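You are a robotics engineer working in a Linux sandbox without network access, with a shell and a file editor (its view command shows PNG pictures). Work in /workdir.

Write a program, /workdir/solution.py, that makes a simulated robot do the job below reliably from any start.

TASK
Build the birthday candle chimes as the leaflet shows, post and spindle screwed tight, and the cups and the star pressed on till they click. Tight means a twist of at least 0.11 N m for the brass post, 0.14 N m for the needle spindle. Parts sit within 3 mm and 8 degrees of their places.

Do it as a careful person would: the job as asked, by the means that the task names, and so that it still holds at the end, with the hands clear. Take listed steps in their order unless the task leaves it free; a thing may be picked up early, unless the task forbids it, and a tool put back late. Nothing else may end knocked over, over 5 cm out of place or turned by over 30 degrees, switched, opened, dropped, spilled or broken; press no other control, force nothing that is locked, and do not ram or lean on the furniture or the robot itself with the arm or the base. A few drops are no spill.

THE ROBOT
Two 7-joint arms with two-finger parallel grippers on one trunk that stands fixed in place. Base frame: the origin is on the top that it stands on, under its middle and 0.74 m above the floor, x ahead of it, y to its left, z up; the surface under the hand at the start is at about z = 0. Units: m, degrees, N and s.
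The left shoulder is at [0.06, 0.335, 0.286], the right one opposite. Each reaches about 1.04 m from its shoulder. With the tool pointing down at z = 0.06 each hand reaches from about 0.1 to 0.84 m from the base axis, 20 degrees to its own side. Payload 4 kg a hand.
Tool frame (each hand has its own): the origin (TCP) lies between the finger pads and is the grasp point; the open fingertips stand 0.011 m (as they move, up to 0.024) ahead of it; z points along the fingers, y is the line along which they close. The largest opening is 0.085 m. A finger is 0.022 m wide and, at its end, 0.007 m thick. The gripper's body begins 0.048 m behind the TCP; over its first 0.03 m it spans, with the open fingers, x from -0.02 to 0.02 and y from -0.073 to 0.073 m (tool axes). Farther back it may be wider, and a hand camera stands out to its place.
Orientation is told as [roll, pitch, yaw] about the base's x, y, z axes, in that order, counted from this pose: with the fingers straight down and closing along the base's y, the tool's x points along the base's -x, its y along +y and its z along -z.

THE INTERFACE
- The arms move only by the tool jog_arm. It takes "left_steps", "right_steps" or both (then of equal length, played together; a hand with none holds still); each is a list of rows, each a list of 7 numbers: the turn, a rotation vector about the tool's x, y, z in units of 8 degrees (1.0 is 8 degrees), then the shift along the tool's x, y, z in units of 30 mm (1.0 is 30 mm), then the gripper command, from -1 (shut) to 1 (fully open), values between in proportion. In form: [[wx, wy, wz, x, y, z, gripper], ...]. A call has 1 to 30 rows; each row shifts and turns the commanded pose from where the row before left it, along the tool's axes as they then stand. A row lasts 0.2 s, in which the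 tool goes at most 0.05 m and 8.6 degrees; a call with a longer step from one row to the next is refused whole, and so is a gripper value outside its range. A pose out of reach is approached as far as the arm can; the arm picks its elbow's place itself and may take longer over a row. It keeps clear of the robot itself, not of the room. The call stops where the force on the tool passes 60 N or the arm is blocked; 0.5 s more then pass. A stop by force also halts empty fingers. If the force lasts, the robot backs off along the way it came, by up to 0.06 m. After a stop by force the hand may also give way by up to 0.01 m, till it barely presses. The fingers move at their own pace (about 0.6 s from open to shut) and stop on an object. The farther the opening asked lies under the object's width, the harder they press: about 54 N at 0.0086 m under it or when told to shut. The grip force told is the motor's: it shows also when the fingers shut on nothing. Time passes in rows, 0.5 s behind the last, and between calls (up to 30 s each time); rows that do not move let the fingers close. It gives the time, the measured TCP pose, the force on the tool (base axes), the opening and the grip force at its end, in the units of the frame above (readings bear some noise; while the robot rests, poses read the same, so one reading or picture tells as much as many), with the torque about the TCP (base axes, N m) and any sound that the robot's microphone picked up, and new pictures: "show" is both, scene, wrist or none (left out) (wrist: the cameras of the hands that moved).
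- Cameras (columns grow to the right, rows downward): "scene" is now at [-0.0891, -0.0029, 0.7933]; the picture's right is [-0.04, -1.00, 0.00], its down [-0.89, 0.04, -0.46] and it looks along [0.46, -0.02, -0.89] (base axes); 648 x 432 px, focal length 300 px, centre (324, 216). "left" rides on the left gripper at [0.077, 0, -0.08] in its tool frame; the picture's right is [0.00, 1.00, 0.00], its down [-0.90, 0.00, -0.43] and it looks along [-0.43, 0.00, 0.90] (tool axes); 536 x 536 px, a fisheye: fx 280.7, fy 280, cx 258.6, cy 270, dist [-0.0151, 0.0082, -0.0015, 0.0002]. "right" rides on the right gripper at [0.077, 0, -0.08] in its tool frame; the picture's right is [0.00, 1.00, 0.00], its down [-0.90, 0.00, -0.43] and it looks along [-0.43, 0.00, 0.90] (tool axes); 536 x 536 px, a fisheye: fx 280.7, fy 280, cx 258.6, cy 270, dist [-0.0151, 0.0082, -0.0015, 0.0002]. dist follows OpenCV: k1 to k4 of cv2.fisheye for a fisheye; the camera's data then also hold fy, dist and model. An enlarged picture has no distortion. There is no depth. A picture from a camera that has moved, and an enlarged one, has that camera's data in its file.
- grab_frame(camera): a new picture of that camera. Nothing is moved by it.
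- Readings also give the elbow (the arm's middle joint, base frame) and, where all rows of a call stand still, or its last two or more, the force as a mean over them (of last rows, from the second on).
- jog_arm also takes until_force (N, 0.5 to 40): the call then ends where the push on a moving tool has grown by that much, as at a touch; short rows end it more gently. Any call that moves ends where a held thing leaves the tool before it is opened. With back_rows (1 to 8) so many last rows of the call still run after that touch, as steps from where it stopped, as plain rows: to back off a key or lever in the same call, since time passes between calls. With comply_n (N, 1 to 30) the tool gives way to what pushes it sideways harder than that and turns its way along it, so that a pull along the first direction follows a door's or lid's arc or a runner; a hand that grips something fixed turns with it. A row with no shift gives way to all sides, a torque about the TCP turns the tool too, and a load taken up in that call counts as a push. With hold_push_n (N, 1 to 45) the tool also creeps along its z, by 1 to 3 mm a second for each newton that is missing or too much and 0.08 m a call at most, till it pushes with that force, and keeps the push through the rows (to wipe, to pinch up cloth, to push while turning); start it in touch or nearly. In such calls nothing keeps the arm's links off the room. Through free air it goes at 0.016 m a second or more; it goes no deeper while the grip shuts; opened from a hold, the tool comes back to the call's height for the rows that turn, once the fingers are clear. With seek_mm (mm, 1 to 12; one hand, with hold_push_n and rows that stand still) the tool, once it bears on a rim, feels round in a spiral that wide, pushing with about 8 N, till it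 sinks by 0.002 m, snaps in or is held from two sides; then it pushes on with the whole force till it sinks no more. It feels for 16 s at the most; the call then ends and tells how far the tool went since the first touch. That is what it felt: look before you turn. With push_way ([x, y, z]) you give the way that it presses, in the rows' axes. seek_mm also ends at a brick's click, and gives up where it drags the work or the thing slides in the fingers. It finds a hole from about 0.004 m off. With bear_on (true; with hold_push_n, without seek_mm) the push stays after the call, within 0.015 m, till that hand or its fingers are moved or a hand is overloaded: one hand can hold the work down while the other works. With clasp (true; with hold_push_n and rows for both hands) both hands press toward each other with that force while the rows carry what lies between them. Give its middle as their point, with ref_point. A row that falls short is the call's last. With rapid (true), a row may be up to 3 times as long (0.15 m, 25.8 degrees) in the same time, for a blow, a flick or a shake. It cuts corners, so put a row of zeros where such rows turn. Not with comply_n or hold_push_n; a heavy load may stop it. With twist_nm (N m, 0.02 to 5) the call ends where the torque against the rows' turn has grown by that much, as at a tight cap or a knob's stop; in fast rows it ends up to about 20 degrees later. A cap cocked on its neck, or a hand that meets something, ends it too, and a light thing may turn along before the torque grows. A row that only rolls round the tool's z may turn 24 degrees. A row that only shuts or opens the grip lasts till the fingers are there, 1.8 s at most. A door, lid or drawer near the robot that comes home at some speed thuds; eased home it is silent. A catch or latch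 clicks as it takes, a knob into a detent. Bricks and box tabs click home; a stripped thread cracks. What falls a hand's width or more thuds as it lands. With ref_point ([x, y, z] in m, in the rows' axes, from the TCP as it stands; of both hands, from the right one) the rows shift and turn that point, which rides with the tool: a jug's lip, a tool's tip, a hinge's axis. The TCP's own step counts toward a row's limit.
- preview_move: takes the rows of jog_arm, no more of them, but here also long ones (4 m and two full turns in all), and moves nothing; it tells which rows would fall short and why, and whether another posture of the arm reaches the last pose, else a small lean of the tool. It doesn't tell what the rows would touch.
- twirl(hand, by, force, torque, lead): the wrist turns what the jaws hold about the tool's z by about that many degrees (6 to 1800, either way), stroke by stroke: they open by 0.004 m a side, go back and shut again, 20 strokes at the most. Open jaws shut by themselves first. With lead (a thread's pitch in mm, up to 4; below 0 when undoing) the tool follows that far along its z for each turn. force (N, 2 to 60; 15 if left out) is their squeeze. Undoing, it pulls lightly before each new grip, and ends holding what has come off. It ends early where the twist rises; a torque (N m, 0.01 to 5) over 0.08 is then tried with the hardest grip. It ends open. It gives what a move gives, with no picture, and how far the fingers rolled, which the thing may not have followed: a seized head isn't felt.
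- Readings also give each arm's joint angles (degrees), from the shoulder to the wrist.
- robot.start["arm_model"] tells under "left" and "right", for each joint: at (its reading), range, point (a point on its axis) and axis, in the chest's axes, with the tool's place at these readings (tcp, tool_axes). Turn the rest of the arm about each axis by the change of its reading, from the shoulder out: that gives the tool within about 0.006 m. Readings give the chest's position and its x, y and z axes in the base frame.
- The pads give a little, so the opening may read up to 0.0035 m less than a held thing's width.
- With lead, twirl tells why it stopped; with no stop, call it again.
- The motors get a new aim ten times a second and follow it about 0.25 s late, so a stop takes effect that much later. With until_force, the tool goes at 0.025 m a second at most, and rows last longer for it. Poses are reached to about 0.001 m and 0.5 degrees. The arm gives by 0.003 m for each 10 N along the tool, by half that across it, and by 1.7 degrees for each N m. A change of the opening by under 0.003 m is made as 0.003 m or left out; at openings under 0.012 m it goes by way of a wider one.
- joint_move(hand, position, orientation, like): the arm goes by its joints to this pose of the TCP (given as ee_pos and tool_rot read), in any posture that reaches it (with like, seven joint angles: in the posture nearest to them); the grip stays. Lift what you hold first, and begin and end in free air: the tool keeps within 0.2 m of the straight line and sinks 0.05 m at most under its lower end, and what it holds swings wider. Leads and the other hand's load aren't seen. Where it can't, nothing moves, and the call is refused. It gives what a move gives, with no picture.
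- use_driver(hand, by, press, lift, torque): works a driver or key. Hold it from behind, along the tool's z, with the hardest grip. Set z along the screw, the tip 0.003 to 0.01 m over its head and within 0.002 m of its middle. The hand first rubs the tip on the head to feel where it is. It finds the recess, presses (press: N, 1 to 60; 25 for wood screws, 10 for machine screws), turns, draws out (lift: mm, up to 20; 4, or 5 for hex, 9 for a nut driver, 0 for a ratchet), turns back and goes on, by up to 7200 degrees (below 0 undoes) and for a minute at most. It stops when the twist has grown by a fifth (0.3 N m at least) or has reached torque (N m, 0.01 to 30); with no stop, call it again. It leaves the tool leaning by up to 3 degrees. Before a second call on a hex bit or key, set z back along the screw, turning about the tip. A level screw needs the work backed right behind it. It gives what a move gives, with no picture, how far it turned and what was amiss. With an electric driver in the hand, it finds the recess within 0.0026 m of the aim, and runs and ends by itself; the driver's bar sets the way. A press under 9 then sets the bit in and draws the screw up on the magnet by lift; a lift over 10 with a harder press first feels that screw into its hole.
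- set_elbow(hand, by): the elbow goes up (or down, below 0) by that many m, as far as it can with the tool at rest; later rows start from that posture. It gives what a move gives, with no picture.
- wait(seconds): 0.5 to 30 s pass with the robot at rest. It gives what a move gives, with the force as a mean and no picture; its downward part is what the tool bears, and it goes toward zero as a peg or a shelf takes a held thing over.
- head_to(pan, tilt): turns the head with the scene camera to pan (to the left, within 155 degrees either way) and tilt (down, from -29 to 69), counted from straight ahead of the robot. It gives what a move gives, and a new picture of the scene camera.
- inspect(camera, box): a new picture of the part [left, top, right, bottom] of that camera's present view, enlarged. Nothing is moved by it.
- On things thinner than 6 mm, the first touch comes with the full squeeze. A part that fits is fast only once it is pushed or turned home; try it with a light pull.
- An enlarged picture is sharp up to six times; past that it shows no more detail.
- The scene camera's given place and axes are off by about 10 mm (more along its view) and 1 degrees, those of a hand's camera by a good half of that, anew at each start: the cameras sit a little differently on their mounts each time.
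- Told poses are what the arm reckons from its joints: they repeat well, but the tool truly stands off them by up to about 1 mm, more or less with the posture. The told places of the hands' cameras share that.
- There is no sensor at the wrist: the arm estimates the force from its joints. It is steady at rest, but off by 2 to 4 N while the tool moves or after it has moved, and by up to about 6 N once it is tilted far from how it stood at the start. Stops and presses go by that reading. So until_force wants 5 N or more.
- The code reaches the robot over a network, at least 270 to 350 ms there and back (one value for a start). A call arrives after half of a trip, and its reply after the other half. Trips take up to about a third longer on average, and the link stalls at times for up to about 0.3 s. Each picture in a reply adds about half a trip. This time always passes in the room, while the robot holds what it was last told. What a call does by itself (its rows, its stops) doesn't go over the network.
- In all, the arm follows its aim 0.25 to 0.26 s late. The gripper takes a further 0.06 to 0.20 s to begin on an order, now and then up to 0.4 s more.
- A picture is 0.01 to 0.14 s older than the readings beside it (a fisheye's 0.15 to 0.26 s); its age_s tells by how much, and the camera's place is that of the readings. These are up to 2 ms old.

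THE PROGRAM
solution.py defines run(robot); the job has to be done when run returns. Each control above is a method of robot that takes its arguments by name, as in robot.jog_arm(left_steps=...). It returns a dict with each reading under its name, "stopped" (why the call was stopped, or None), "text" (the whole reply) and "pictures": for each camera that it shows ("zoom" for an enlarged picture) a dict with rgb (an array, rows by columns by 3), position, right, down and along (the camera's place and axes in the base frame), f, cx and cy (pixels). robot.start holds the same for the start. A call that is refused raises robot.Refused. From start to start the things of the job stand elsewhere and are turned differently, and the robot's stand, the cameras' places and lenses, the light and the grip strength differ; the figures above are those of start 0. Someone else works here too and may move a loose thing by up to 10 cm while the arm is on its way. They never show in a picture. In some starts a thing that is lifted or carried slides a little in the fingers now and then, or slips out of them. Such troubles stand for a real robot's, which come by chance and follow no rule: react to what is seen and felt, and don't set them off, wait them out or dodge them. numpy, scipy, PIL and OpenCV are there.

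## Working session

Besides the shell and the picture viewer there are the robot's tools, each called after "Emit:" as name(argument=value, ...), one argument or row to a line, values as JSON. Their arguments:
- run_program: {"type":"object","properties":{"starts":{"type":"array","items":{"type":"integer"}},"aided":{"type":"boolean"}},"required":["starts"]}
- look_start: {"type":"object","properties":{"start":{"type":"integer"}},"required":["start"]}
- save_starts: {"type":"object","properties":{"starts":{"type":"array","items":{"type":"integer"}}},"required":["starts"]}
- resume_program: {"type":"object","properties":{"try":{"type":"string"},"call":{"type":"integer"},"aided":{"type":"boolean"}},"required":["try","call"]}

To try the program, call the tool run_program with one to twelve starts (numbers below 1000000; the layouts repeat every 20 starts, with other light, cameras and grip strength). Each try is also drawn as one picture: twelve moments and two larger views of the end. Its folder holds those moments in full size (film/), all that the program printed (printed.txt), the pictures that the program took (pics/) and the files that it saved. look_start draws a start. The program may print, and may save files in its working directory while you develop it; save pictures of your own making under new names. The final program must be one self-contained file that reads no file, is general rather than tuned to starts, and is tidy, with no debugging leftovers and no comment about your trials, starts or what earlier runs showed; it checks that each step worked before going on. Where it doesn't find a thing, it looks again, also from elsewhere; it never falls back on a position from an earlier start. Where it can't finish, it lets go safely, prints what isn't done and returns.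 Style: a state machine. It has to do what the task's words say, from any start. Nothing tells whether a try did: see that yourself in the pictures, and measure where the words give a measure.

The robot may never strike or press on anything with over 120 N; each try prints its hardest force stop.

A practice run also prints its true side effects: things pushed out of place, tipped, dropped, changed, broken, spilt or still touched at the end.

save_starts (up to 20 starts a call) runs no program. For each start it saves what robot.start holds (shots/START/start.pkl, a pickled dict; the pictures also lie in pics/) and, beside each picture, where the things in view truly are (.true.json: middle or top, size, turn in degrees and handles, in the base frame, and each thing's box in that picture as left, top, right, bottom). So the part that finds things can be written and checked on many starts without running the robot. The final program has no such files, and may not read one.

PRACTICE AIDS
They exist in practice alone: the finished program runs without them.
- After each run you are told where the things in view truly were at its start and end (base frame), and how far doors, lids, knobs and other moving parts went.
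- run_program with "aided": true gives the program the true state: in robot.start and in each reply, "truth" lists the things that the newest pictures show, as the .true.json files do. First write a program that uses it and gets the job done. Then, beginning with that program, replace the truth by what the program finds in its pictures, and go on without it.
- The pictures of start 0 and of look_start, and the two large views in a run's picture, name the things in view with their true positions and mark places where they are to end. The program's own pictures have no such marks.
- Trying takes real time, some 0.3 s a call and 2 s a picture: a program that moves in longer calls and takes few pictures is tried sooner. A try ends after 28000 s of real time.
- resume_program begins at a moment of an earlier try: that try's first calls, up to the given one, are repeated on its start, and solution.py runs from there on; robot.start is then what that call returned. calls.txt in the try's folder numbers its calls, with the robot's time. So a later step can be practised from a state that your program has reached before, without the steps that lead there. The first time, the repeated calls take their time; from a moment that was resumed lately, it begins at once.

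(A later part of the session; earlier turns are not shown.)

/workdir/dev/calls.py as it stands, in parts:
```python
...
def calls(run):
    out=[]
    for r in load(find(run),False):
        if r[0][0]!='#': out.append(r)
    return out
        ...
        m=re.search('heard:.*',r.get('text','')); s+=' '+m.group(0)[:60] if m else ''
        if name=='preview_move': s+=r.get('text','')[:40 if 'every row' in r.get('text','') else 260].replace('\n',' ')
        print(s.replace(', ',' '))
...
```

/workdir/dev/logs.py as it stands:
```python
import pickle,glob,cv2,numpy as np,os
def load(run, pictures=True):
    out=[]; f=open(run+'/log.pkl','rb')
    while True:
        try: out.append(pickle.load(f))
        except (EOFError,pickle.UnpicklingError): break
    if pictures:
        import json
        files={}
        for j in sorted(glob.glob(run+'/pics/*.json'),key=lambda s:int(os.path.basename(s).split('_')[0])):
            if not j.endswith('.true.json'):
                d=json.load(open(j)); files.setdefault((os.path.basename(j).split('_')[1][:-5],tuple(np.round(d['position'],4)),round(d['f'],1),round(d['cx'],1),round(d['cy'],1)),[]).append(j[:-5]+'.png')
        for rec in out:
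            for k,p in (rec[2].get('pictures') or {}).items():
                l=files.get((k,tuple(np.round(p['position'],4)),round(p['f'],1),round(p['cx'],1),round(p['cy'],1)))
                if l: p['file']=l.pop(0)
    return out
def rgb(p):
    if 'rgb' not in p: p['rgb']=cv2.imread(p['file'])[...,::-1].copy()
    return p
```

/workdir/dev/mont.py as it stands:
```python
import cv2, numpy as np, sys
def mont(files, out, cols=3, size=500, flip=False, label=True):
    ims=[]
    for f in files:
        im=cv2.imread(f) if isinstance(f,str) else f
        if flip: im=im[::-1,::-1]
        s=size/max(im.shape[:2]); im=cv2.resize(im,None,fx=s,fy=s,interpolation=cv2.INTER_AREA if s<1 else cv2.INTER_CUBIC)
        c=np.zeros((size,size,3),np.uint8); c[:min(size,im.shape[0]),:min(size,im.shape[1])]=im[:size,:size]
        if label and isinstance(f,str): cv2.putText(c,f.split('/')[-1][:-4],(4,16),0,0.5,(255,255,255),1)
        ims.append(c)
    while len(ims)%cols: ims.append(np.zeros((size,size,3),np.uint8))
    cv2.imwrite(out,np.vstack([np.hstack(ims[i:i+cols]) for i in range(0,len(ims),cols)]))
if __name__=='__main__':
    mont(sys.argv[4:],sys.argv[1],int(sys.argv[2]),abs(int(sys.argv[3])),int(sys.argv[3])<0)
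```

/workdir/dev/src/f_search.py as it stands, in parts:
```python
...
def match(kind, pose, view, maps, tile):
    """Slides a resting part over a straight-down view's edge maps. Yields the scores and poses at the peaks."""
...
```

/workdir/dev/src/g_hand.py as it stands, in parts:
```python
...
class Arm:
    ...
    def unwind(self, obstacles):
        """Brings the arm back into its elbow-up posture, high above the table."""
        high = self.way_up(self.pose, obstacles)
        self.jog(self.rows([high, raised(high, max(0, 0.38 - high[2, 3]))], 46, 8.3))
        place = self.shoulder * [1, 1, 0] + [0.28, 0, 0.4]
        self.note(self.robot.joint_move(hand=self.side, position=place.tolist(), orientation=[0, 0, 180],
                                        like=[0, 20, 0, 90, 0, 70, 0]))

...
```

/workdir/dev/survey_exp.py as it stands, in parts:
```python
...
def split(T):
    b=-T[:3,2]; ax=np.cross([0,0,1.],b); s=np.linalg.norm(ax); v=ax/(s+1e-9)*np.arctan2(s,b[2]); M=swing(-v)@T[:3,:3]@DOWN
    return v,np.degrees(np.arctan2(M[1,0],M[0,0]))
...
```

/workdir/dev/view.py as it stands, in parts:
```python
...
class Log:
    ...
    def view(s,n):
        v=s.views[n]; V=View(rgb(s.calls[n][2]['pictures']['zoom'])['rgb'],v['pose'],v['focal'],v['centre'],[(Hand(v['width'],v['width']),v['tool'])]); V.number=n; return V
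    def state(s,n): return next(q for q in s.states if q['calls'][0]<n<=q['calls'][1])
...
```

View /tmp/o.png

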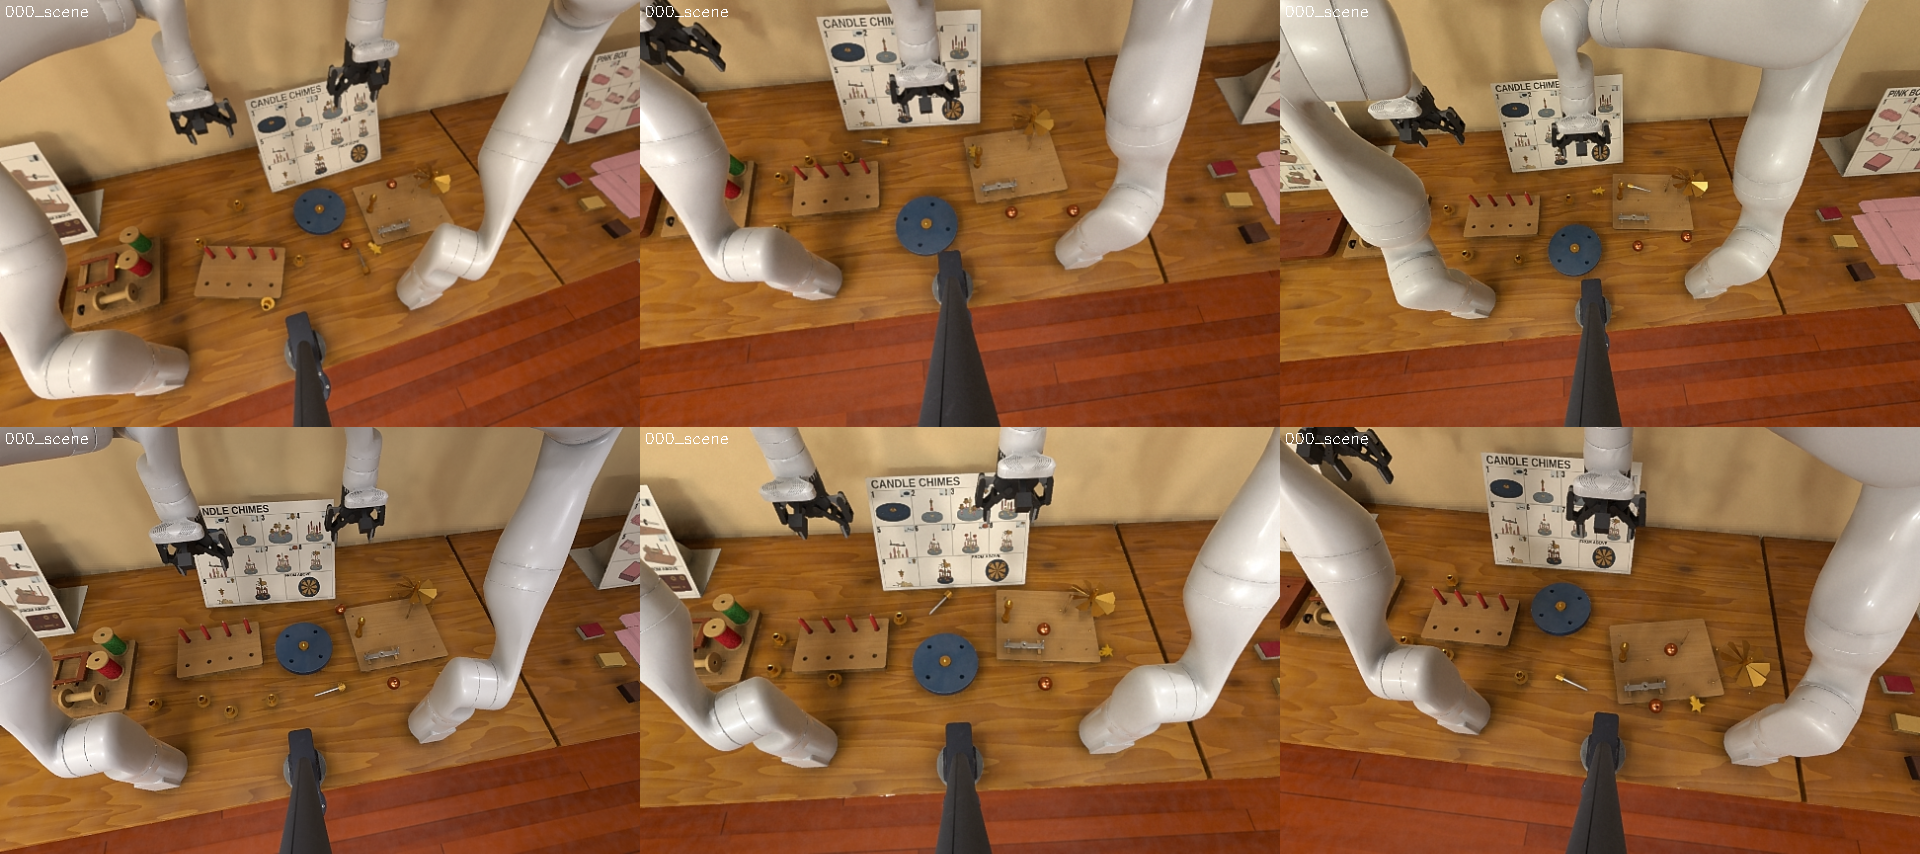

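```bash
cd /workdir; ls runs | tail -12; cat dev/data.py | head -40; for s in 0; do cut -c1-110 runs/020_start$s/trace.txt | awk '{print}' | head -150; done
```

```text
019_start18
019_start7
019_start8
019_start9
020_start0
020_start1
020_start11
020_start3
020_start5
020_start6
020_start7
020_start8
import sys,glob,json,pickle; sys.path.insert(0,'/workdir/dev')
from logs import load,rgb
from mont import mont
def build(*names):
    src=''.join(open(f).read() for f in sorted(glob.glob('/workdir/dev/src/*.py')) if not names or f.split('/')[-1][0] in names)
    return src
exec(compile(build(),'src','exec'))
np.set_printoptions(suppress=True,linewidth=170,precision=3)
def told(p): return frame(p['position'],Rotation.from_matrix(np.c_[p['right'],p['down'],p['along']]).as_matrix())
def mk(p,fix=HERE): 
    rgb(p); return View(p['rgb'],told(p)@fix,p['f'],(p['cx']-.5,p['cy']-.5))
RUNS={int(r.split('start')[-1]):r for r in glob.glob('/workdir/runs/01[89]_*')}
def zooms(s): return [r[2]['pictures']['zoom'] for r in load(RUNS[s]) if r[0]=='inspect']
def truths(s):
    th={}
    for c in ['scene','left','right']:
        for t in json.load(open(f'/workdir/shots/{s%20}/pics/000_{c}.true.json'))['things']: th[(t['name'],tuple(t['centre']))]=t
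    return list(th.values())
def overheads(s,fix=(HERE,HERE),pixel=0.00075):
    z=zooms(s); return [from_above([mk(p,fix[k>0]) for p in z[4*k:4*k+4]],np.array([0.06,y-0.27]),np.array([0.62,y+0.27]),pixel) for k,y in enumerate((0.42,0,-0.43))]
def overlay(shape,pose,view,img=None,scale=1,col=(0,255,0),gap=None,others=()):
    im=cv2.resize(view.rgb[...,::-1],None,fx=scale,fy=scale,interpolation=cv2.INTER_CUBIC) if img is None else img
    p,_=shape.edges(apply(inv(pose),view.eye),gap or 4*norm(pose[:3,3]-view.eye)/view.focal/scale); P=apply(pose,p); P=P[view.sees(P,others)]
    for u,v in (view.project(P)+.5)*scale-.5: cv2.circle(im,(int(u*16),int(v*16)),10,col,-1,cv2.LINE_AA,4)
    return im

CAM=frame([0.077,0,-0.0804], Rotation.from_matrix(np.array([[0,1,0],[-0.9026,0,-0.4305],[-0.4305,0,0.9026]]).T).as_matrix())
import os
FIXES=pickle.load(open('/workdir/dev/fixes.pkl','rb'))
def zooms(s):
    last={}; z=[]
    for name,args,rep,*_ in load(RUNS[s]):
        last.update({a:b for a,b in rep.items() if a!='pictures'})
        if name=='inspect':
            h=args['camera']; p=rep['pictures']['zoom']
            if h!='scene': p['tool']=frame(last[h+'_ee_pos'],rot("xyz",last[h+"_tool_rot"])@DOWN[:3,:3])
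            z.append(p)
    return z
def mk(p,fix=HERE): return View(rgb(p)['rgb'],p['tool']@CAM@fix,p['f'],(p['cx']-.5,p['cy']-.5))
def stations(s):
    0 #0   l calibrate         cpu 7.8 bas0.86 bas0.84 bas0.71 bas0.70 bas0.86 bas0.85 bas0.71 -> SURVEY
   63 #34  r survey            cpu49.2 spi0.67 sta0.85 sta0.85 sta0.68 sta0.86 sta0.86 sta0.85 -> CHOOSE
   88 #60  r choose   post     cpu 0.0  -> FIND
   88 #60  r find     post     cpu 2.5 pos0.84 pos0.84 pos0.84 pos0.85 pos0.85 pos0.85 pos0.85 -> PLAN
  122 #65  r plan     post     cpu 2.3 cost 0.0 -> APPROACH
  122 #67  r approach post     cpu 1.0 pos0.75 pos0.74 pos0.70 pos0.70 pos0.83 -> PICK
  134 #71  r pick     post     cpu 0.0  -> CARRY
  143 #74  r carry    post     cpu 0.4 bas0.82 -> INSERT
  146 #77  r insert   post     cpu 0.5 pos0.85 pos0.86 bas0.82 -> CHECK
  159 #85  r check    post     cpu 0.2 pos0.81 -> CHOOSE
  159 #86  r choose   post     cpu 0.0  -> SCREW
  159 #86  r screw    post     cpu 0.5 pos0.82 -> TIGHTEN
  236 #117 r tighten  post     cpu 0.8 pos0.83 -> CHOOSE
  261 #133 l choose   cup      cpu 0.1  -> FIND
  267 #135 l find     cup      cpu 2.5 cup0.60 cup0.74 cup0.74 cup0.74 cup0.75 cup0.75 cup0.75 -> PLAN
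  273 #140 r plan     cup      cpu 1.6 cost 0.2 -> APPROACH
  285 #144 r approach cup      cpu 1.6 cup0.53 cup0.51 cup0.50 cup0.78 -> PICK
  294 #148 r pick     cup      cpu 0.0  -> CARRY
  303 #151 r carry    cup      cpu 0.4 bas0.90 -> INSERT
  307 #154 r insert   cup      cpu 0.8 cup0.84 cup0.84 bas0.86 -> CHECK
  320 #162 r check    cup      cpu 0.5 cup0.78 -> CHOOSE
  320 #163 r choose   cup      cpu 0.0  -> PRESS
  320 #163 r press    cup      cpu 0.5 cup0.80 -> TROUBLE the right hand did not get there: it fell short
  342 #174 r recover  cup      cpu 0.0  -> CHOOSE
  345 #176 l choose   cup      cpu 0.1  -> FIND
  350 #178 l find     cup      cpu 2.6 cup0.54 cup0.78 cup0.78 cup0.78 cup0.77 cup0.77 cup0.77 -> PLAN
  355 #183 l plan     cup      cpu 1.0 cost 2.1 -> APPROACH
  355 #185 l approach cup      cpu 1.6 cup0.61 cup0.61 cup0.56 cup0.89 -> PICK
  368 #189 l pick     cup      cpu 0.0  -> CARRY
  377 #192 l carry    cup      cpu 0.5 bas0.71 -> INSERT
  383 #195 l insert   cup      cpu 0.8 cup0.83 cup0.83 bas0.64 -> CHECK
  395 #202 l check    cup      cpu 0.3 cup0.87 -> CHOOSE
  395 #203 l choose   cup      cpu 0.0  -> PRESS
  395 #203 l press    cup      cpu 0.6 cup0.78 -> TROUBLE the left hand did not get there: it fell short
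  417 #214 l recover  cup      cpu 0.0  -> CHOOSE
  420 #216 l choose   cup      cpu 0.0  -> FIND
  420 #216 l find     cup      cpu 3.3 cup0.27 cup0.76 cup0.76 cup0.77 cup0.76 cup0.76 cup0.76 -> PLAN
  426 #221 l plan     cup      cpu 1.1 cost 4.6 -> APPROACH
  426 #223 l approach cup      cpu 1.6 cup0.77 cup0.76 cup0.61 cup0.78 -> PICK
  437 #226 l pick     cup      cpu 0.0  -> CARRY
  446 #229 l carry    cup      cpu 0.4 bas0.72 -> INSERT
  451 #232 l insert   cup      cpu 0.8 cup0.85 cup0.84 bas0.61 -> CHECK
  482 #241 l check    cup      cpu 0.3 cup0.89 -> CHOOSE
  482 #242 l choose   cup      cpu 0.0  -> PRESS
  482 #242 l press    cup      cpu 0.6 cup0.81 -> TROUBLE the left hand did not get there: it fell short
  502 #252 l recover  cup      cpu 0.0  -> CHOOSE
  506 #254 l choose   cup      cpu 0.0  -> FIND
  506 #254 l find     cup      cpu 3.4 cup0.64 cup0.73 cup0.73 cup0.73 cup0.74 cup0.74 cup0.74 -> PLAN
  510 #259 l plan     cup      cpu 1.6 cost 1.1 -> APPROACH
  510 #261 l approach cup      cpu 1.3 cup0.72 cup0.71 cup0.52 cup0.82 -> PICK
  521 #265 l pick     cup      cpu 0.0  -> CARRY
  530 #268 l carry    cup      cpu 0.4 bas0.87 -> INSERT
  534 #271 l insert   cup      cpu 0.7 cup0.85 cup0.86 bas0.83 -> CHECK
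  548 #279 l check    cup      cpu 0.4 cup0.79 -> CHOOSE
  548 #280 l choose   cup      cpu 0.0  -> PRESS
  548 #280 r press    cup      cpu 0.7 cup0.79 -> TROUBLE the right hand did not get there: it fell short
  577 #293 r recover  cup      cpu 0.0  -> CHOOSE
  581 #295 l choose   candle   cpu 0.1  -> FIND
  588 #297 l find     candle   cpu 1.8 can0.12 can0.14 can0.20 can0.81 can0.44 can0.56 can0.69 -> PLAN
  591 #302 l plan     candle   cpu 1.8 cost 0.1 -> APPROACH
  591 #304 l approach candle   cpu 0.8 can0.79 can0.36 can0.34 can0.75 can0.84 -> PICK
  601 #308 l pick     candle   cpu 0.0  -> CARRY
  610 #311 l carry    candle   cpu 0.4 bas0.87 -> INSERT
  615 #314 l insert   candle   cpu 0.5 can0.80 can0.83 cup0.73 -> CHECK
  629 #322 l check    candle   cpu 0.1 can0.87 -> CHOOSE
  629 #323 l choose   candle   cpu 0.0  -> FIND
  629 #323 l find     candle   cpu 1.8 can0.52 can0.53 can0.67 can0.80 can0.49 can0.54 can0.68 -> PLAN
  635 #328 l plan     candle   cpu 1.6 cost 0.3 -> APPROACH
  635 #330 l approach candle   cpu 0.7 can0.76 can0.33 can0.48 can0.57 can0.82 -> PICK
  645 #334 l pick     candle   cpu 0.0  -> CARRY
  653 #337 l carry    candle   cpu 0.4 bas0.73 -> INSERT
  659 #340 l insert   candle   cpu 0.6 can0.80 can0.81 cup0.82 -> CHECK
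  674 #348 l check    candle   cpu 0.1 can0.78 -> CHOOSE
  674 #349 l choose   candle   cpu 0.0  -> FIND
  674 #349 l find     candle   cpu 1.0 can0.43 can0.12 can0.12 can0.79 can0.45 can0.13 can0.14 -> PLAN
  680 #354 l plan     candle   cpu 1.9 cost 0.1 -> APPROACH
  680 #356 l approach candle   cpu 0.6 can0.78 can0.36 can0.62 can0.71 can0.88 -> PICK
  689 #360 l pick     candle   cpu 0.0  -> CARRY
  697 #363 l carry    candle   cpu 0.3 bas0.93 -> INSERT
  701 #366 l insert   candle   cpu 0.6 can0.77 can0.79 cup0.76 -> CHECK
  714 #373 l check    candle   cpu 0.1 can0.84 -> CHOOSE
  714 #374 l choose   candle   cpu 0.0  -> FIND
  714 #374 l find     candle   cpu 1.0 can0.42 can0.14 can0.12 can0.79 can0.45 can0.43 can0.12 -> PLAN
  718 #379 l plan     candle   cpu 1.5 cost 0.4 -> APPROACH
  718 #381 l approach candle   cpu 0.5 can0.81 can0.33 can0.33 can0.72 can0.86 -> PICK
  728 #385 l pick     candle   cpu 0.0  -> CARRY
  736 #388 l carry    candle   cpu 0.3 bas0.73 -> INSERT
  740 #391 l insert   candle   cpu 0.4 can0.80 can0.82 cup0.79 -> CHECK
  754 #399 l check    candle   cpu 0.1 can0.87 -> CHOOSE
  754 #400 r choose   bracket  cpu 0.1  -> FIND
  761 #402 r find     bracket  cpu 2.8 bra0.58 bra0.49 bra0.67 bra0.74 bra0.47 bra0.48 bra0.68 -> PLAN
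  766 #407 l plan     bracket  cpu 0.9 cost 1.5 -> APPROACH
  776 #411 l approach bracket  cpu 1.3 bra0.62 bra0.35 bra0.34 bra0.56 bra0.59 -> PICK
  785 #415 l pick     bracket  cpu 0.0  -> CARRY
  795 #418 l carry    bracket  cpu 0.4 bas0.86 -> INSERT
  798 #421 l insert   bracket  cpu 0.6 bra0.66 bra0.67 pos0.86 -> CHECK
  812 #429 l check    bracket  cpu 0.2 bra0.62 -> CHOOSE
  812 #430 r choose   spindle  cpu 0.1  -> FIND
  817 #432 r find     spindle  cpu 2.5 spi0.38 spi0.79 spi0.69 spi0.69 spi0.79 spi0.69 spi0.67 -> PLAN
  822 #437 l plan     spindle  cpu 1.6 cost 6.5 -> APPROACH
  832 #441 l approach spindle  cpu 0.9 spi0.62 spi0.62 spi0.59 spi0.59 -> PICK
  843 #446 l pick     spindle  cpu 0.0  -> CARRY
  852 #449 l carry    spindle  cpu 0.4 bas0.79 -> INSERT
  862 #453 l insert   spindle  cpu 0.5 spi0.55 spi0.55 pos0.69 -> CHECK
  879 #462 l check    spindle  cpu 0.2 spi0.61 -> CHOOSE
  879 #463 l choose   spindle  cpu 0.0  -> SCREW
  879 #463 l screw    spindle  cpu 0.9 spi0.57 -> TIGHTEN
 1024 #519 l tighten  spindle  cpu 1.1 spi0.60 -> CHOOSE
 1052 #536 r choose   bell     cpu 0.2  -> FIND
 1059 #538 r find     bell     cpu 2.2 bel0.83 bel0.77 bel0.76 bel0.57 bel0.78 bel0.76 bel0.59 -> PLAN
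 1066 #543 l plan     bell     cpu 1.2 cost 1.1 -> APPROACH
 1077 #547 l approach bell     cpu 1.0 bel0.71 bel0.70 bel0.26 bel0.74 -> PICK
 1086 #551 l pick     bell     cpu 0.0  -> CARRY
 1095 #554 l carry    bell     cpu 0.5 bas0.91 -> INSERT
 1101 #557 l insert   bell     cpu 0.6 bel0.75 bel0.74 bra0.63 -> CHECK
 1117 #565 l check    bell     cpu 0.2 bel0.75 -> CHOOSE
 1117 #566 r choose   bell     cpu 0.1  -> FIND
 1123 #568 r find     bell     cpu 1.4 bel0.78 bel0.73 bel0.73 bel0.40 bel0.74 bel0.73 bel0.50 -> PLAN
 1128 #573 r plan     bell     cpu 0.9 cost 1.6 -> APPROACH
 1128 #575 r approach bell     cpu 0.6 bel0.70 bel0.66 bel0.32 bel0.85 -> PICK
 1138 #579 r pick     bell     cpu 0.0  -> CARRY
 1146 #582 r carry    bell     cpu 0.4 bas0.90 -> INSERT
 1152 #585 r insert   bell     cpu 0.5 bel0.75 bel0.76 bra0.77 -> CHECK
 1167 #593 r check    bell     cpu 0.2 bel0.89 -> CHOOSE
 1167 #594 r choose   wheel    cpu 0.0  -> FIND
 1167 #594 r find     wheel    cpu 3.5 whe0.89 whe0.50 whe0.46 whe0.89 whe0.88 whe0.50 whe0.45 -> PLAN
 1173 #599 r plan     wheel    cpu 3.4 cost 0.3 -> APPROACH
 1173 #601 r approach wheel    cpu 2.2 whe0.69 whe0.69 whe0.32 whe0.16 whe0.73 -> PICK
 1187 #605 r pick     wheel    cpu 0.0  -> CARRY
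 1196 #608 r carry    wheel    cpu 0.6 bas0.80 -> INSERT
 1203 #611 r insert   wheel    cpu 0.7 whe0.68 whe0.68 spi0.69 -> CHECK
 1218 #619 r check    wheel    cpu 1.0 whe0.71 whe0.21 whe0.18 -> CHOOSE
 1218 #620 r choose   star     cpu 0.0  -> FIND
 1218 #620 r find     star     cpu 3.1 sta0.62 sta0.87 sta0.87 sta0.76 sta0.85 sta0.85 sta0.75 -> PLAN
 1223 #625 r plan     star     cpu 2.3 cost 5.5 -> APPROACH
 1223 #627 r approach star     cpu 1.2 sta0.82 sta0.82 sta0.59 sta0.79 -> PICK
 1239 #631 r pick     star     cpu 0.0  -> CARRY
 1248 #634 r carry    star     cpu 1.5 bas0.00 bas0.47 bas0.73 -> INSERT
 1274 #646 r insert   star     cpu 1.1 sta0.81 sta0.82 whe0.83 whe0.83 whe0.27 -> CHECK
 1285 #654 r check    star     cpu 0.7 sta0.82 sta0.82 sta0.82 -> CHOOSE
 1285 #655 r choose   star     cpu 0.0  -> PRESS
 1285 #655 r press    star     cpu 1.0 sta0.75 sta0.75 sta0.75 -> TROUBLE the right hand did not get there: it
```

```bash
cd /workdir; python3 dev/calls.py 020_start0 162 176 t | cut -c1-420; echo; python3 dev/calls.py 020_start0 654 668 | cut -c1-260
```

```text
162 jog_arm r 3r d=[-0.0 0.0 -35.0] w=[-0.0 -0.0 0.0] g29.0  t320 p=[249.6 1.7 89.0] r=[0.4 -0.1 -64.1] F=[-0.3 3.3 -0.7] Tz=-0.07 w28.8/0
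     
163 inspect r 
     4.35 times; it has an f, cx and cy of its own
164 preview r 3r d=[-0.9 1.1 2.0] w=[0.4 0.1 -9.9] g29.0 every row is in reach
     every row is in reach
165 jog_arm r 5r d=[-1.0 1.1 2.0] w=[0.4 0.1 -9.9] g29.0  t324 p=[250.8 0.5 86.4] r=[0.0 -0.1 -54.2] F=[-0.8 2.1 -0.1] Tz=-0.07 w28.8/0
     
166 inspect r 
     4.27 times; it has an f, cx and cy of its own
167 jog_arm r 14r d=[0.4 -0.1 34.4] w=[-0.0 0.1 -0.0] g29.0 {until_force: 8} t329 p=[250.9 1.0 51.9] r=[0.0 -0.1 -54.2] F=[-0.6 0.7 0.8] Tz=-0.01 w28.8/0
     
168 jog_arm r 1r d=[0.0 0.0 0.0] w=[0.0 0.0 0.0] g10.0  t330 p=[251.0 1.2 52.3] r=[0.0 -0.1 -54.2] F=[-0.8 0.7 0.9] Tz=-0.01 w20.0/50
     
169 jog_arm r 5r d=[0.0 0.0 0.0] w=[0.0 0.0 0.0] g10.0 {hold_push_n: 12} t332 p=[251.0 1.2 52.1] r=[0.1 -0.1 -54.2] F=[-1.9 -1.3 10.4] Tz=-0.03 w20.0/49
     
170 jog_arm r 5r d=[0.0 0.0 0.0] w=[0.0 0.0 0.0] g10.0 {hold_push_n: 22} t334 p=[251.1 1.2 52.0] r=[0.0 -0.1 -54.2] F=[-2.9 -3.9 22.1] Tz=0.0 w20.0/49
     
171 jog_arm r 5r d=[0.0 0.0 0.0] w=[0.0 0.0 0.0] g10.0 {hold_push_n: 32} t336 p=[251.1 1.2 51.7] r=[0.0 0.0 -54.2] F=[-3.9 -5.9 31.6] Tz=0.03 w20.0/49
     
172 jog_arm r 5r d=[0.0 0.0 0.0] w=[0.0 0.0 0.0] g10.0 {hold_push_n: 45} t338 p=[250.8 0.9 50.6] r=[0.0 0.0 -54.3] F=[-5.1 -10.4 44.3] Tz=0.02 w19.6/49 heard: snap
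     heard: snap
173 jog_arm r 1r d=[0.0 0.0 0.0] w=[0.0 0.0 0.0] g28.6  t340 p=[250.3 0.5 50.6] r=[0.0 -0.1 -54.5] F=[-0.4 0.5 -0.3] Tz=-0.06 w28.4/0
     
174 jog_arm r 3r d=[-0.0 0.0 -35.0] w=[-0.0 -0.0 -0.0] g28.6  t342 p=[250.9 1.3 67.7] r=[0.1 0.0 -54.0] F=[-0.3 0.0 -1.1] Tz=-0.07 w28.4/0
     
175 wait r {seconds: 1} t343 p=[250.7 1.1 67.4] r=[0.1 0.0 -54.0] F=[-0.2 0.0 -1.0] Tz=-0.07 w28.4/0
     
176 jog_arm r 3r d=[0.0 -0.0 -35.0] w=[0.0 -0.0 0.0] g28.6  t345 p=[251.0 0.9 103.1] r=[0.1 0.0 -54.0] F=[0.4 0.4 -0.7] Tz=-0.07 w28.4/0
     

654 jog_arm r 3r d=[0.0 0.0 -35.0] w=[0.0 -0.0 0.0] g32.6  t1285 p=[245.7 9.0 253.8] r=[-0.2 52.3 -55.0] F=[-1.3 0.4 1.7] Tz=-0.16 w32.4/0
655 inspect r 
656 jog_arm r 1r d=[0.0 0.0 0.0] w=[0.0 0.0 0.0] g20.6  t1288 p=[245.3 9.3 253.5] r=[-0.3 52.3 -55.0] F=[-1.2 0.5 1.8] Tz=-0.14 w20.4/0
657 preview r 11r d=[61.8 -2.1 12.2] w=[-33.6 -33.2 90.0] g20.6 every row is in reach
658 jog_arm r 20r d=[62.3 -2.9 11.1] w=[-33.6 -33.2 90.0] g20.6  t1294 p=[217.0 50.8 294.9] r=[0.0 -0.3 -144.9] F=[-0.7 2.2 -1.6] Tz=0.06 w20.4/0
659 inspect r 
660 jog_arm r 15r d=[-1.1 -0.2 34.9] w=[-0.0 0.3 -0.7] g20.6 {until_force: 8} t1299 p=[215.8 51.0 259.6] r=[0.3 0.1 -144.4] F=[0.2 2.2 -1.8] Tz=0.14 w20.4/0
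661 jog_arm r 1r d=[0.0 0.0 0.0] w=[0.0 0.0 0.0] g0.0  t1300 p=[215.8 51.0 259.8] r=[0.2 0.1 -144.4] F=[0.1 2.4 -1.6] Tz=0.14 w6.0/53
662 jog_arm r 5r d=[0.0 0.0 0.0] w=[0.0 0.0 0.0] g0.0 {hold_push_n: 12} t1302 p=[216.1 51.4 258.3] r=[-0.1 0.4 -144.4] F=[-1.2 1.1 11.4] Tz=0.08 w6.0/53 heard: snap
663 jog_arm r 1r d=[0.0 -0.0 -0.5] w=[0.0 0.0 -0.0] g0.0  t1303 p=[216.2 51.5 258.4] r=[-0.3 0.5 -144.3] F=[-1.6 -0.1 11.9] Tz=0.07 w6.0/53
664 jog_arm r 1r d=[0.0 0.0 0.0] w=[0.0 0.0 -8.3] g0.0  t1304 p=[216.4 51.6 258.4] r=[-0.3 0.6 -136.1] F=[-0.6 1.2 13.3] Tz=-0.09 w6.0/53
665 jog_arm r 1r d=[0.0 0.0 0.0] w=[0.0 0.0 0.0] g15.0  t1307 p=[216.1 51.4 258.5] r=[-0.2 0.4 -136.0] F=[0.3 3.6 -0.9] Tz=-0.04 w14.8/0
666 jog_arm r 3r d=[-0.0 -0.0 -35.0] w=[0.0 -0.0 -0.0] g15.0  t1308 p=[215.7 50.2 287.0] r=[0.1 0.1 -136.0] F=[-0.4 2.8 -1.0] Tz=-0.03 w14.8/0
```

```bash
cd /workdir; for s in 0 1 3 5 6 7 8 11; do echo == $s; grep -v "fell short" runs/020_start$s/printed.txt | head -12 | cut -c1-200; done; cat dev/twists.py
```

```text
== 0
dev stop
end 1308s pos1 cup4 can4 bra1 spi1 bel2 whe1 sta1
== 1
dev stop
end 1308s pos1 cup4 can4 bra1 spi1 bel2 whe1 sta0
== 3
press: the right hand did not get there: stopped in row 4 (right hand): the force on the tool passed its limit at 60 N (the readings are from after the stop); the commanded pose is now the measured on
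press: the right hand did not get there: stopped in row 2 (right hand): the arm was blocked (hand on something outside); the commanded pose is now the measured one
press: the right hand did not get there: stopped in row 2 (right hand): the arm was blocked (hand on something outside); the commanded pose is now the measured one
press: the right hand did not get there: stopped in row 2 (right hand): the arm was blocked (hand on something outside); the commanded pose is now the measured one
dev stop
end 354s pos1 cup1 can0 bra0 spi0 bel0 whe0 sta0
== 5
inspect: the candle does not sit in its place
dev stop
end 1225s pos1 cup4 can3 bra1 spi1 bel2 whe1 sta1
== 6
plan: there is no way to grasp the spindle
dev stop
end 810s pos1 cup4 can4 bra1 spi0 bel0 whe0 sta0
== 7
plan: there is no way to grasp the spindle
dev stop
end 750s pos1 cup4 can4 bra1 spi0 bel0 whe0 sta0
== 8
pick: the cup has left the fingers
press: the fingers closed to 10 mm instead of 20 mm
press: the fingers closed to 10 mm instead of 20 mm
dev stop
end 539s pos1 cup2 can0 bra0 spi0 bel0 whe0 sta0
== 11
calibrate: the base is not to be seen
calibrate: the base is not to be seen
calibrate: the base is not to be seen
calibrate: the base is not to be seen
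calibrate: the base is not to be seen
dev stop
end 108s pos0 cup0 can0 bra0 spi0 bel0 whe0 sta0
exec(open('/workdir/dev/view.py').read().split("if __name__")[0])
def pose(r,h): return frame(r[h+'_ee_pos'],rot('xyz',r[h+'_tool_rot']))@DOWN
for run in sys.argv[1:]:
  for d in sorted(glob.glob(f'/workdir/runs/{run}*')):
    L=Log(d.split('/')[-1])
    for q in L.states:
        if q['name'] in('tighten','screw'):
            k,p=q['snap']['things'][q['snap']['part']][:2]; h=('left','right')[q['snap']['arm']]; out=[]
            for name,args,r in L.calls[q['calls'][0]+1:q['calls'][1]+1]:
                if name=='jog_arm' and h+'_steps' in args:
                    rows=args[h+'_steps']; t=(np.array(r[h+'_ft_torque'])+np.cross(np.array(r[h+'_ee_pos'])-p[:3,3],r[h+'_contact_force']))[2]; g=r[h+'_finger_force']>5
                    if q['name']=='screw' and len(rows)>10 and g: out.append(f'{t:.2f}')
                    if q['name']=='tighten' and len(rows)==1: out.append(('*' if g else '')+f'{t:.2f}')
            print(d[-7:],k[:4],q['name'][:2],' '.join(out))
```

```bash
cd /workdir; cat > /tmp/t.py <<'E'
exec(open('/workdir/dev/view.py').read().split("if __name__")[0])
import collections
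for d in sorted(glob.glob('/workdir/runs/020*')):
    L=Log(d.split('/')[-1]); c=collections.Counter()
    for n,(name,args,r) in enumerate(L.calls):
        if name in('jog_arm','joint_move','preview_move'):
            t=' | '.join(l for l in r.get('text','').split('\n') if not re.match(r'(left|right|chest|head|time|heard)',l))
            if t and 'every row' not in t and not re.match('stopped in row \d+ \(\w+ hand\): (touch|the push)',t) and 'seek' not in t:
                k=re.sub(r'[\d.]+','#',t)[:60]
                c[k]+=1
                if c[k]==1: print(d[-7:],n,L.state(n)['name'],name,t[:330])
E
python3 /tmp/t.py 2>&1 | grep -v Warn | head -60
```

```text
  if t and 'every row' not in t and not re.match('stopped in row \d+ \(\w+ hand\): (touch|the push)',t) and 'seek' not in t:
_start0 83 insert jog_arm stopped in row 11 (right hand): the force on the tool changed by as much as was asked; the commanded pose now lies on the row's line, as far along as the tool got
_start0 200 insert jog_arm stopped in row 11 (left hand): the force on the tool changed by as much as was asked; the commanded pose now lies on the row's line, as far along as the tool got
_start0 239 insert jog_arm the left tool went since the first touch: [0.0006, -0.0004, -0.001]
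_start0 460 insert jog_arm the left tool went since the first touch: [0.0001, -0.0002, -0.0001] | stopped in row 5 (left hand): it sank and bears again, or is held from two sides; the commanded pose is now the measured one
_start1 82 insert jog_arm stopped in row 11 (right hand): the force on the tool changed by as much as was asked; the commanded pose now lies on the row's line, as far along as the tool got
_start1 363 insert jog_arm the right tool went since the first touch: [0.0002, -0.0007, -0.0183] | stopped in row 5 (right hand): it sank and bears again, or is held from two sides; the commanded pose is now the measured one
_start1 417 insert jog_arm stopped in row 17 (left hand): the force on the tool changed by as much as was asked; the commanded pose now lies on the row's line, as far along as the tool got
_start1 446 insert jog_arm the right tool went since the first touch: [0.0, 0.0002, -0.0001] | stopped in row 5 (right hand): it sank and bears again, or is held from two sides; the commanded pose is now the measured one
_start3 83 insert jog_arm stopped in row 10 (right hand): the force on the tool changed by as much as was asked; the commanded pose now lies on the row's line, as far along as the tool got
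_start3 162 insert jog_arm the right wrist leant on something, up to 9 N | stopped in row 10 (right hand): the force on the tool changed by as much as was asked; the commanded pose now lies on the row's line, as far along as the tool got
_start3 164 insert jog_arm the right wrist leant on something, up to 5 N
_start3 168 press jog_arm the right wrist leant on something, up to 57 N | hardest press of base, trunk or arm so far: 52 N | stops so far: 1, the hardest at 60 N | stopped in row 4 (right hand): the force on the tool passed its limit at 60 N (the readings are from after the stop); the commanded pose is now the measured one
_start3 190 press jog_arm hardest press of base, trunk or arm so far: 84 N | stops so far: 9, the hardest at 60 N
_start5 94 insert jog_arm stopped in row 12 (right hand): the force on the tool changed by as much as was asked; the commanded pose now lies on the row's line, as far along as the tool got
_start5 257 insert jog_arm stopped in row 9 (left hand): the force on the tool changed by as much as was asked; the commanded pose now lies on the row's line, as far along as the tool got
_start5 467 insert jog_arm the left tool went since the first touch: [0.0005, 0.0001, -0.0006]
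_start6 83 insert jog_arm stopped in row 9 (right hand): the force on the tool changed by as much as was asked; the commanded pose now lies on the row's line, as far along as the tool got
_start6 154 insert jog_arm stopped in row 10 (left hand): the force on the tool changed by as much as was asked; the commanded pose now lies on the row's line, as far along as the tool got
_start6 350 insert jog_arm the left tool went since the first touch: [-0.0006, -0.0003, -0.0185] | stopped in row 5 (left hand): it sank and bears again, or is held from two sides; the commanded pose is now the measured one
_start7 83 insert jog_arm stopped in row 11 (right hand): the force on the tool changed by as much as was asked; the commanded pose now lies on the row's line, as far along as the tool got
_start7 195 insert jog_arm stopped in row 10 (left hand): the force on the tool changed by as much as was asked; the commanded pose now lies on the row's line, as far along as the tool got
_start8 83 insert jog_arm stopped in row 10 (right hand): the force on the tool changed by as much as was asked; the commanded pose now lies on the row's line, as far along as the tool got
_start8 152 pick jog_arm stopped in row 5 (right hand): the held thing left the tool; the commanded pose is now the measured one
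_start8 232 insert jog_arm the right tool went since the first touch: [-0.0004, 0.0007, -0.0023]
_start8 272 insert jog_arm stopped in row 8 (left hand): the force on the tool changed by as much as was asked; the commanded pose now lies on the row's line, as far along as the tool got
```

```bash
cd /workdir; cat > /tmp/t.py <<'E'
exec(open('/workdir/dev/view.py').read().split("if __name__")[0])
L=Log('020_start8')
am=L.calls[0][2]['arm_model']
for j in am['left']['joints'] if isinstance(am['left'],dict) and 'joints' in am['left'] else [am['left']]: print(j)
for run in ('020_start8','020_start0','020_start5'):
  L=Log(run); print(run)
  out=[]
  for q in L.states:
    r=[r for _,_,r in L.calls[:q['calls'][1]+1] if 'left_ee_pos' in r][-1]; h=('left','right')[q['snap']['arm']]
    if q['name'] in('pick','insert','press','screw','tighten','find'):
        j=np.round(r[h+'_joint angles']).astype(int); out.append(f"{q['name'][:3]}{h[0]}({j[0]},{j[1]},{j[2]})")
  print(' '.join(out))
E
python3 /tmp/t.py 2>&1 | cut -c1-2500
```

```text
{'at': [36.34, 26.59, 70.97, 88.15, -25.22, 83.18, -144.24], 'range': [[-175.0, 175.0], [-126.0, 126.0], [-175.0, 175.0], [2.0, 145.0], [-175.0, 175.0], [-117.0, 117.0], [-175.0, 175.0]], 'point': [[0.06, 0.33, -0.1283], [0.0632, 0.3343, 0.0], [0.1428, 0.2837, 0.1882], [0.2218, 0.223, 0.3736], [0.3929, 0.339, 0.3465], [0.4784, 0.4003, 0.3341], [0.4788, 0.4003, 0.1667]], 'axis': [[0.0, 0.0, -1.0], [0.5926, 0.8055, 0.0], [0.3605, -0.2652, 0.8942], [-0.4878, 0.7636, 0.4231], [0.8063, 0.5799, -0.117], [-0.5839, 0.8119, 0.0], [0.0015, 0.0011, -1.0]], 'slides': [False, False, False, False, False, False, False], 'tcp': [0.479, 0.4005, 0.0246], 'tool_axes': [[-1.0, 0.0007, -0.0015], [0.0007, 1.0, 0.0011], [0.0015, 0.0011, -1.0]]}
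020_start8
finr(32,5,-12) picr(30,22,-6) insr(52,28,-15) scrr(109,44,79) tigr(100,36,57) finl(55,-39,59) picr(82,61,20) finl(97,-22,59) picr(87,48,17) insr(68,31,19) prer(64,32,13) finl(117,-19,108) picr(50,73,23) insr(43,31,8) prer(72,29,8) finl(161,-30,112) picl(174,-57,113) insl(174,-59,95) prel(175,-53,106) prel(175,-54,106)
020_start0
finr(29,2,-13) picr(29,20,-5) insr(54,26,-18) scrr(114,39,74) tigr(102,31,49) finl(36,-6,13) picr(86,48,16) insr(74,29,18) prer(70,31,14) finl(2,-12,49) picl(17,37,43) insl(83,46,18) prel(78,27,9) finl(22,-1,53) picl(-11,33,24) insl(63,46,29) prel(61,25,14) finl(26,13,42) picl(32,34,28) insl(82,28,22) prer(81,36,10) finl(29,-5,49) picl(19,20,39) insl(66,22,9) finl(23,5,40) picl(9,20,33) insl(56,20,2) finl(25,10,30) picl(31,19,26) insl(57,16,9) finl(32,13,26) picl(33,21,15) insl(60,10,-2) finr(49,-11,20) picl(76,45,12) insl(72,13,13) finr(23,-8,65) picl(81,65,29) insl(16,47,-8) scrl(9,61,-113) tigl(-20,51,-90) finr(45,-6,23) picl(48,68,-70) insl(-25,47,-96) finr(39,19,25) picr(46,35,26) insr(36,16,0) finr(12,17,22) picr(21,27,24) insr(64,17,-5) finr(36,11,17) picr(46,56,38) insr(32,21,12) prer(78,15,13)
020_start5
finr(23,0,-28) picr(28,20,-20) insr(47,28,-22) scrr(109,42,76) tigr(97,33,51) finl(60,-25,30) picr(93,51,24) insr(71,32,22) prer(67,33,18) finl(15,-21,71) picr(84,64,20) insr(39,31,5) prer(70,30,6) finl(24,8,46) picl(12,30,26) insl(51,24,7) prel(48,26,3) finl(12,19,24) picl(15,30,13) insl(53,20,-7) prel(52,24,-8) finl(-3,2,24) picl(24,19,21) insl(63,30,-3) finl(32,-5,13) picl(36,16,10) insl(58,20,-8) finl(21,-8,16) picl(27,14,12) insl(44,17,-1) finl(11,-9,22) picl(24,21,12) insl(58,22,-10) finr(59,-9,24) picl(70,41,-4) insl(53,16,-4) finl(58,22,-17) picl(74,57,2) insl(2,54,-36) scrl(6,60,-110) tigl(-26,46,-88) finr(46,7,23) picr(47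,28,13) insr(72,28,7) finr(18,-2,51) picl(68,76,-44) insl(-7,33,-82) finr(25,2,33) picr(15,21,25) insr(60,19,-4) finr(19,-25,28) picr(50,42,11) insr(-41,27,-84) prer(-72,-42,-90)
```

```bash
cd /workdir; python3 dev/twists.py 020 2>&1 | cut -c1-200; grep -n "star" runs/020_start1/trace.txt | cut -c1-150
```

```text
_start0 post sc -0.01 0.03 0.01 0.18 0.04
_start0 post ti 0.05 -0.02 0.01 0.01 *-0.00 *0.14 *0.18 *0.15 *0.33 *0.43 0.04
_start0 spin sc -0.12 -0.09 -0.02 -0.03 -0.00 0.02 -0.04 -0.06 -0.11 -0.04
_start0 spin ti -0.26 0.05 -0.14 -0.03 -0.19 *-0.18 *0.12 *-0.02 *-0.10 *0.17 *0.21 0.00
_start1 post sc 0.18 -0.04 0.06 0.01 -0.12
_start1 post ti 0.22 0.15 0.06 -0.12 *-0.13 *0.09 *0.13 *0.41 *0.42 0.02
_start1 spin sc 0.11 -0.19 0.07 0.14 0.15 -0.13 0.05 -0.06 0.21 0.19
_start1 spin ti -0.04 0.19 0.05 -0.08 0.08 *0.10 *0.20 *0.48 *0.43 0.18
_start3 post sc 0.08 0.09 -0.01 0.13 0.09
_start3 post ti 0.03 -0.06 -0.18 0.04 *-0.02 *0.25 *0.09 *0.17 *0.30 0.07
_start5 post sc 0.02 0.07 0.00 0.18 0.16
_start5 post ti 0.13 0.18 0.08 0.04 *0.04 *0.26 *0.24 *0.29 *0.50 *0.59 0.09
_start5 spin sc 0.25 0.34 0.12 -0.01 0.21 0.17 0.17 0.16 0.16 0.23
_start5 spin ti 0.07 0.14 0.13 0.29 0.28 *0.28 *0.50 *0.58 0.39
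_start6 post sc -0.14 -0.07 -0.10 0.01 -0.07
_start6 post ti -0.11 0.08 -0.19 -0.19 *-0.20 *0.14 *0.28 -0.14
_start7 post sc 0.03 0.11 0.03 0.23 0.03
_start7 post ti 0.08 0.06 0.18 0.02 *0.09 *0.45 *0.57 0.28
_start8 post sc -0.06 -0.13 0.01 0.06 0.12
_start8 post ti -0.11 -0.12 -0.12 -0.10 *-0.15 *-0.04 *0.19 *0.00 *0.15 *0.12 -0.03
133: 1073 #602 r choose   star     cpu 0.0  -> FIND
134: 1073 #602 r find     star     cpu 2.2 sta0.60 sta0.81 sta0.82 sta0.73 sta0.82 sta0.82 sta0.72 -> PLAN
135: 1080 #607 l plan     star     cpu 1.3 cost 0.9* -> APPROACH
136: 1088 #610 l approach star     cpu 1.3 sta0.60 sta0.55 sta0.45 sta0.78 -> PICK
137: 1098 #615 l pick     star     cpu 0.0  -> SET_DOWN
138: 1107 #618 l set_down star     cpu 0.7  -> CHOOSE
139: 1119 #623 r choose   star     cpu 0.1  -> FIND
140: 1125 #625 r find     star     cpu 3.1 sta0.66 sta0.84 sta0.84 sta0.75 sta0.84 sta0.84 sta0.75 -> PLAN
141: 1130 #630 l plan     star     cpu 3.1 cost 0.9* -> APPROACH
142: 1147 #642 l approach star     cpu 1.3 sta0.65 sta0.65 sta0.56 sta0.87 -> PICK
143: 1154 #646 l pick     star     cpu 0.0  -> SET_DOWN
144: 1163 #649 l set_down star     cpu 0.5  -> CHOOSE
145: 1173 #654 r choose   star     cpu 0.1  -> FIND
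146: 1180 #656 r find     star     cpu 3.0 sta0.60 sta0.84 sta0.84 sta0.76 sta0.83 sta0.83 sta0.74 -> PLAN
147: 1185 #661 r plan     star     cpu 2.1 cost 1.3* -> APPROACH
148: 1185 #662 r approach star     cpu 1.3 sta0.60 sta0.58 sta0.46 sta0.81 -> PICK
149: 1195 #666 r pick     star     cpu 0.0  -> SET_DOWN
150: 1204 #669 r set_down star     cpu 0.6  -> CHOOSE
151: 1216 #674 r choose   star     cpu 0.0  -> FIND
152: 1216 #674 r find     star     cpu 3.0 sta0.64 sta0.85 sta0.85 sta0.76 sta0.85 sta0.85 sta0.76 -> PLAN
153: 1220 #679 r plan     star     cpu 1.7 cost 1.1* -> APPROACH
154: 1220 #680 r approach star     cpu 1.3 sta0.57 sta0.55 sta0.46 sta0.81 -> PICK
155: 1232 #684 r pick     star     cpu 0.0  -> SET_DOWN
156: 1241 #687 r set_down star     cpu 0.5  -> CHOOSE
157: 1254 #692 r choose   star     cpu 0.0  -> FIND
158: 1254 #692 r find     star     cpu 3.1 sta0.65 sta0.85 sta0.84 sta0.71 sta0.85 sta0.85 sta0.72 -> PLAN
159: 1257 #697 r plan     star     cpu 1.8 cost 1.1* -> APPROACH
160: 1257 #698 r approach star     cpu 1.0 sta0.83 sta0.80 sta0.58 sta0.85 -> PICK
161: 1268 #702 r pick     star     cpu 0.0  -> SET_DOWN
162: 1276 #705 r set_down star     cpu 0.5  -> CHOOSE
163: 1286 #710 r choose   star     cpu 0.0  -> FIND
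164: 1286 #710 r find     star     cpu 2.9 sta0.67 sta0.83 sta0.83 sta0.73 sta0.84 sta0.84 sta0.72 -> PLAN
165: 1290 #715 r plan     star     cpu 1.3 cost 1.1* -> APPROACH
166: 1290 #716 r approach star     cpu 1.1 sta0.83 sta0.77 sta0.56 sta0.85 -> PICK
167: 1299 #720 r pick     star     cpu 0.0  -> SET_DOWN
```

```bash
cd /workdir; cat dev/jumps.py; cat > /tmp/t.py <<'E'
exec(open('/workdir/dev/view.py').read().split("if __name__")[0])
for s in (0,1,5,6,7,8):
    L=Log(f'020_start{s}'); last=None; out=[]
    for n,(name,args,r) in enumerate(L.calls):
        tr=r.get('truth')
        if tr:
            ts=[t for v in (tr.values() if isinstance(tr,dict) else [tr]) for t in (v['things'] if isinstance(v,dict) else v)]
            for t in ts:
                if 'base' in t['name']:
                    k=(tuple(np.round(t['centre'][:2],3)),t.get('turn',t.get('yaw')))
                    if k!=last: out.append((n,L.state(n)['name'] if n else '',[float(x) for x in k[0]],k[1])); last=k
                    T=t
    print(s,out[:12])
print(T)
E
python3 /tmp/t.py 2>&1 | cut -c1-900
```

```text
"""Changes of true places of things not being handled."""
exec(open('/workdir/dev/view.py').read().split("if __name__")[0])
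for run in sys.argv[1:]:
  for d in sorted(glob.glob(f'/workdir/runs/{run}*')):
    L=Log(d.split('/')[-1]); seen={}
    for n,(name,args,r) in enumerate(L.calls):
        for t in r.get('truth') or []:
            c=np.array(t['centre']); old=seen.setdefault(t['name'],[])
            if not any(norm(c-o)<0.004 for o in old):
                old.append(c)
                try: q=L.state(n); part=q['snap']['part']; part=q['snap']['things'][part][0] if part is not None else ''
                except StopIteration: continue
                if q['name'] not in('calibrate','survey') and (not part or NAMES[{'candle':'candle'}.get(part,part)] not in t['name'] or q['name'] in('find','approach')): print(d[-11:],n,q['name'],part,'|',t['name'],c,'near',min(old[:-1],key=lambda o:norm(o-c),default=None))
0 [(0, '', [0.216, 0.05], 171.0), (173, 'press', [0.215, 0.049], 170.0), (213, 'press', [0.215, 0.05], 170.0), (239, 'insert', [0.214, 0.049], 170.0), (459, 'insert', [0.215, 0.049], 170.0), (477, 'screw', [0.215, 0.05], 170.0), (487, 'screw', [0.215, 0.051], 170.0), (497, 'screw', [0.215, 0.052], 170.0), (512, 'screw', [0.216, 0.052], 170.0)]
1 [(0, '', [0.384, -0.153], -97.0), (94, 'screw', [0.381, -0.151], -99.0), (99, 'screw', [0.38, -0.154], -99.0), (104, 'screw', [0.381, -0.153], -99.0), (114, 'screw', [0.381, -0.152], -101.0), (468, 'screw', [0.38, -0.151], -102.0), (483, 'screw', [0.379, -0.151], -102.0), (488, 'screw', [0.378, -0.151], -101.0), (498, 'screw', [0.378, -0.15], -102.0)]
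5 [(0, '', [0.253, 0.047], -178.0), (489, 'screw', [0.253, 0.047], -179.0), (504, 'screw', [0.253, 0.048], -179.0), (509, 'screw', [0.253, 0.048], -178.0), (519, 'screw', [0.253, 0.049], -178.0)]
6 [(0, '', [0.358, -0.059], -14.0), (95, 'screw', [0.357, -0.059], -14.0), (105, 'screw', [0.356, -0.059], -14.0), (110, 'screw', [0.357, -0.059], -15.0)]
7 [(0, '', [0.314, -0.05], -90.0), (95, 'screw', [0.313, -0.049], -90.0), (105, 'screw', [0.311, -0.05], -90.0), (110, 'screw', [0.312, -0.051], -92.0), (115, 'screw', [0.312, -0.05], -92.0)]
8 [(0, '', [0.258, 0.05], 83.0), (115, 'screw', [0.257, 0.049], 82.0)]
{'name': 'blue chime base', 'centre': [0.257, 0.049, 0.019], 'size': [0.17, 0.17, 0.038], 'yaw': 82.0, 'tilt': 0, 'foot_top_z': [0.0, 0.038]}
```

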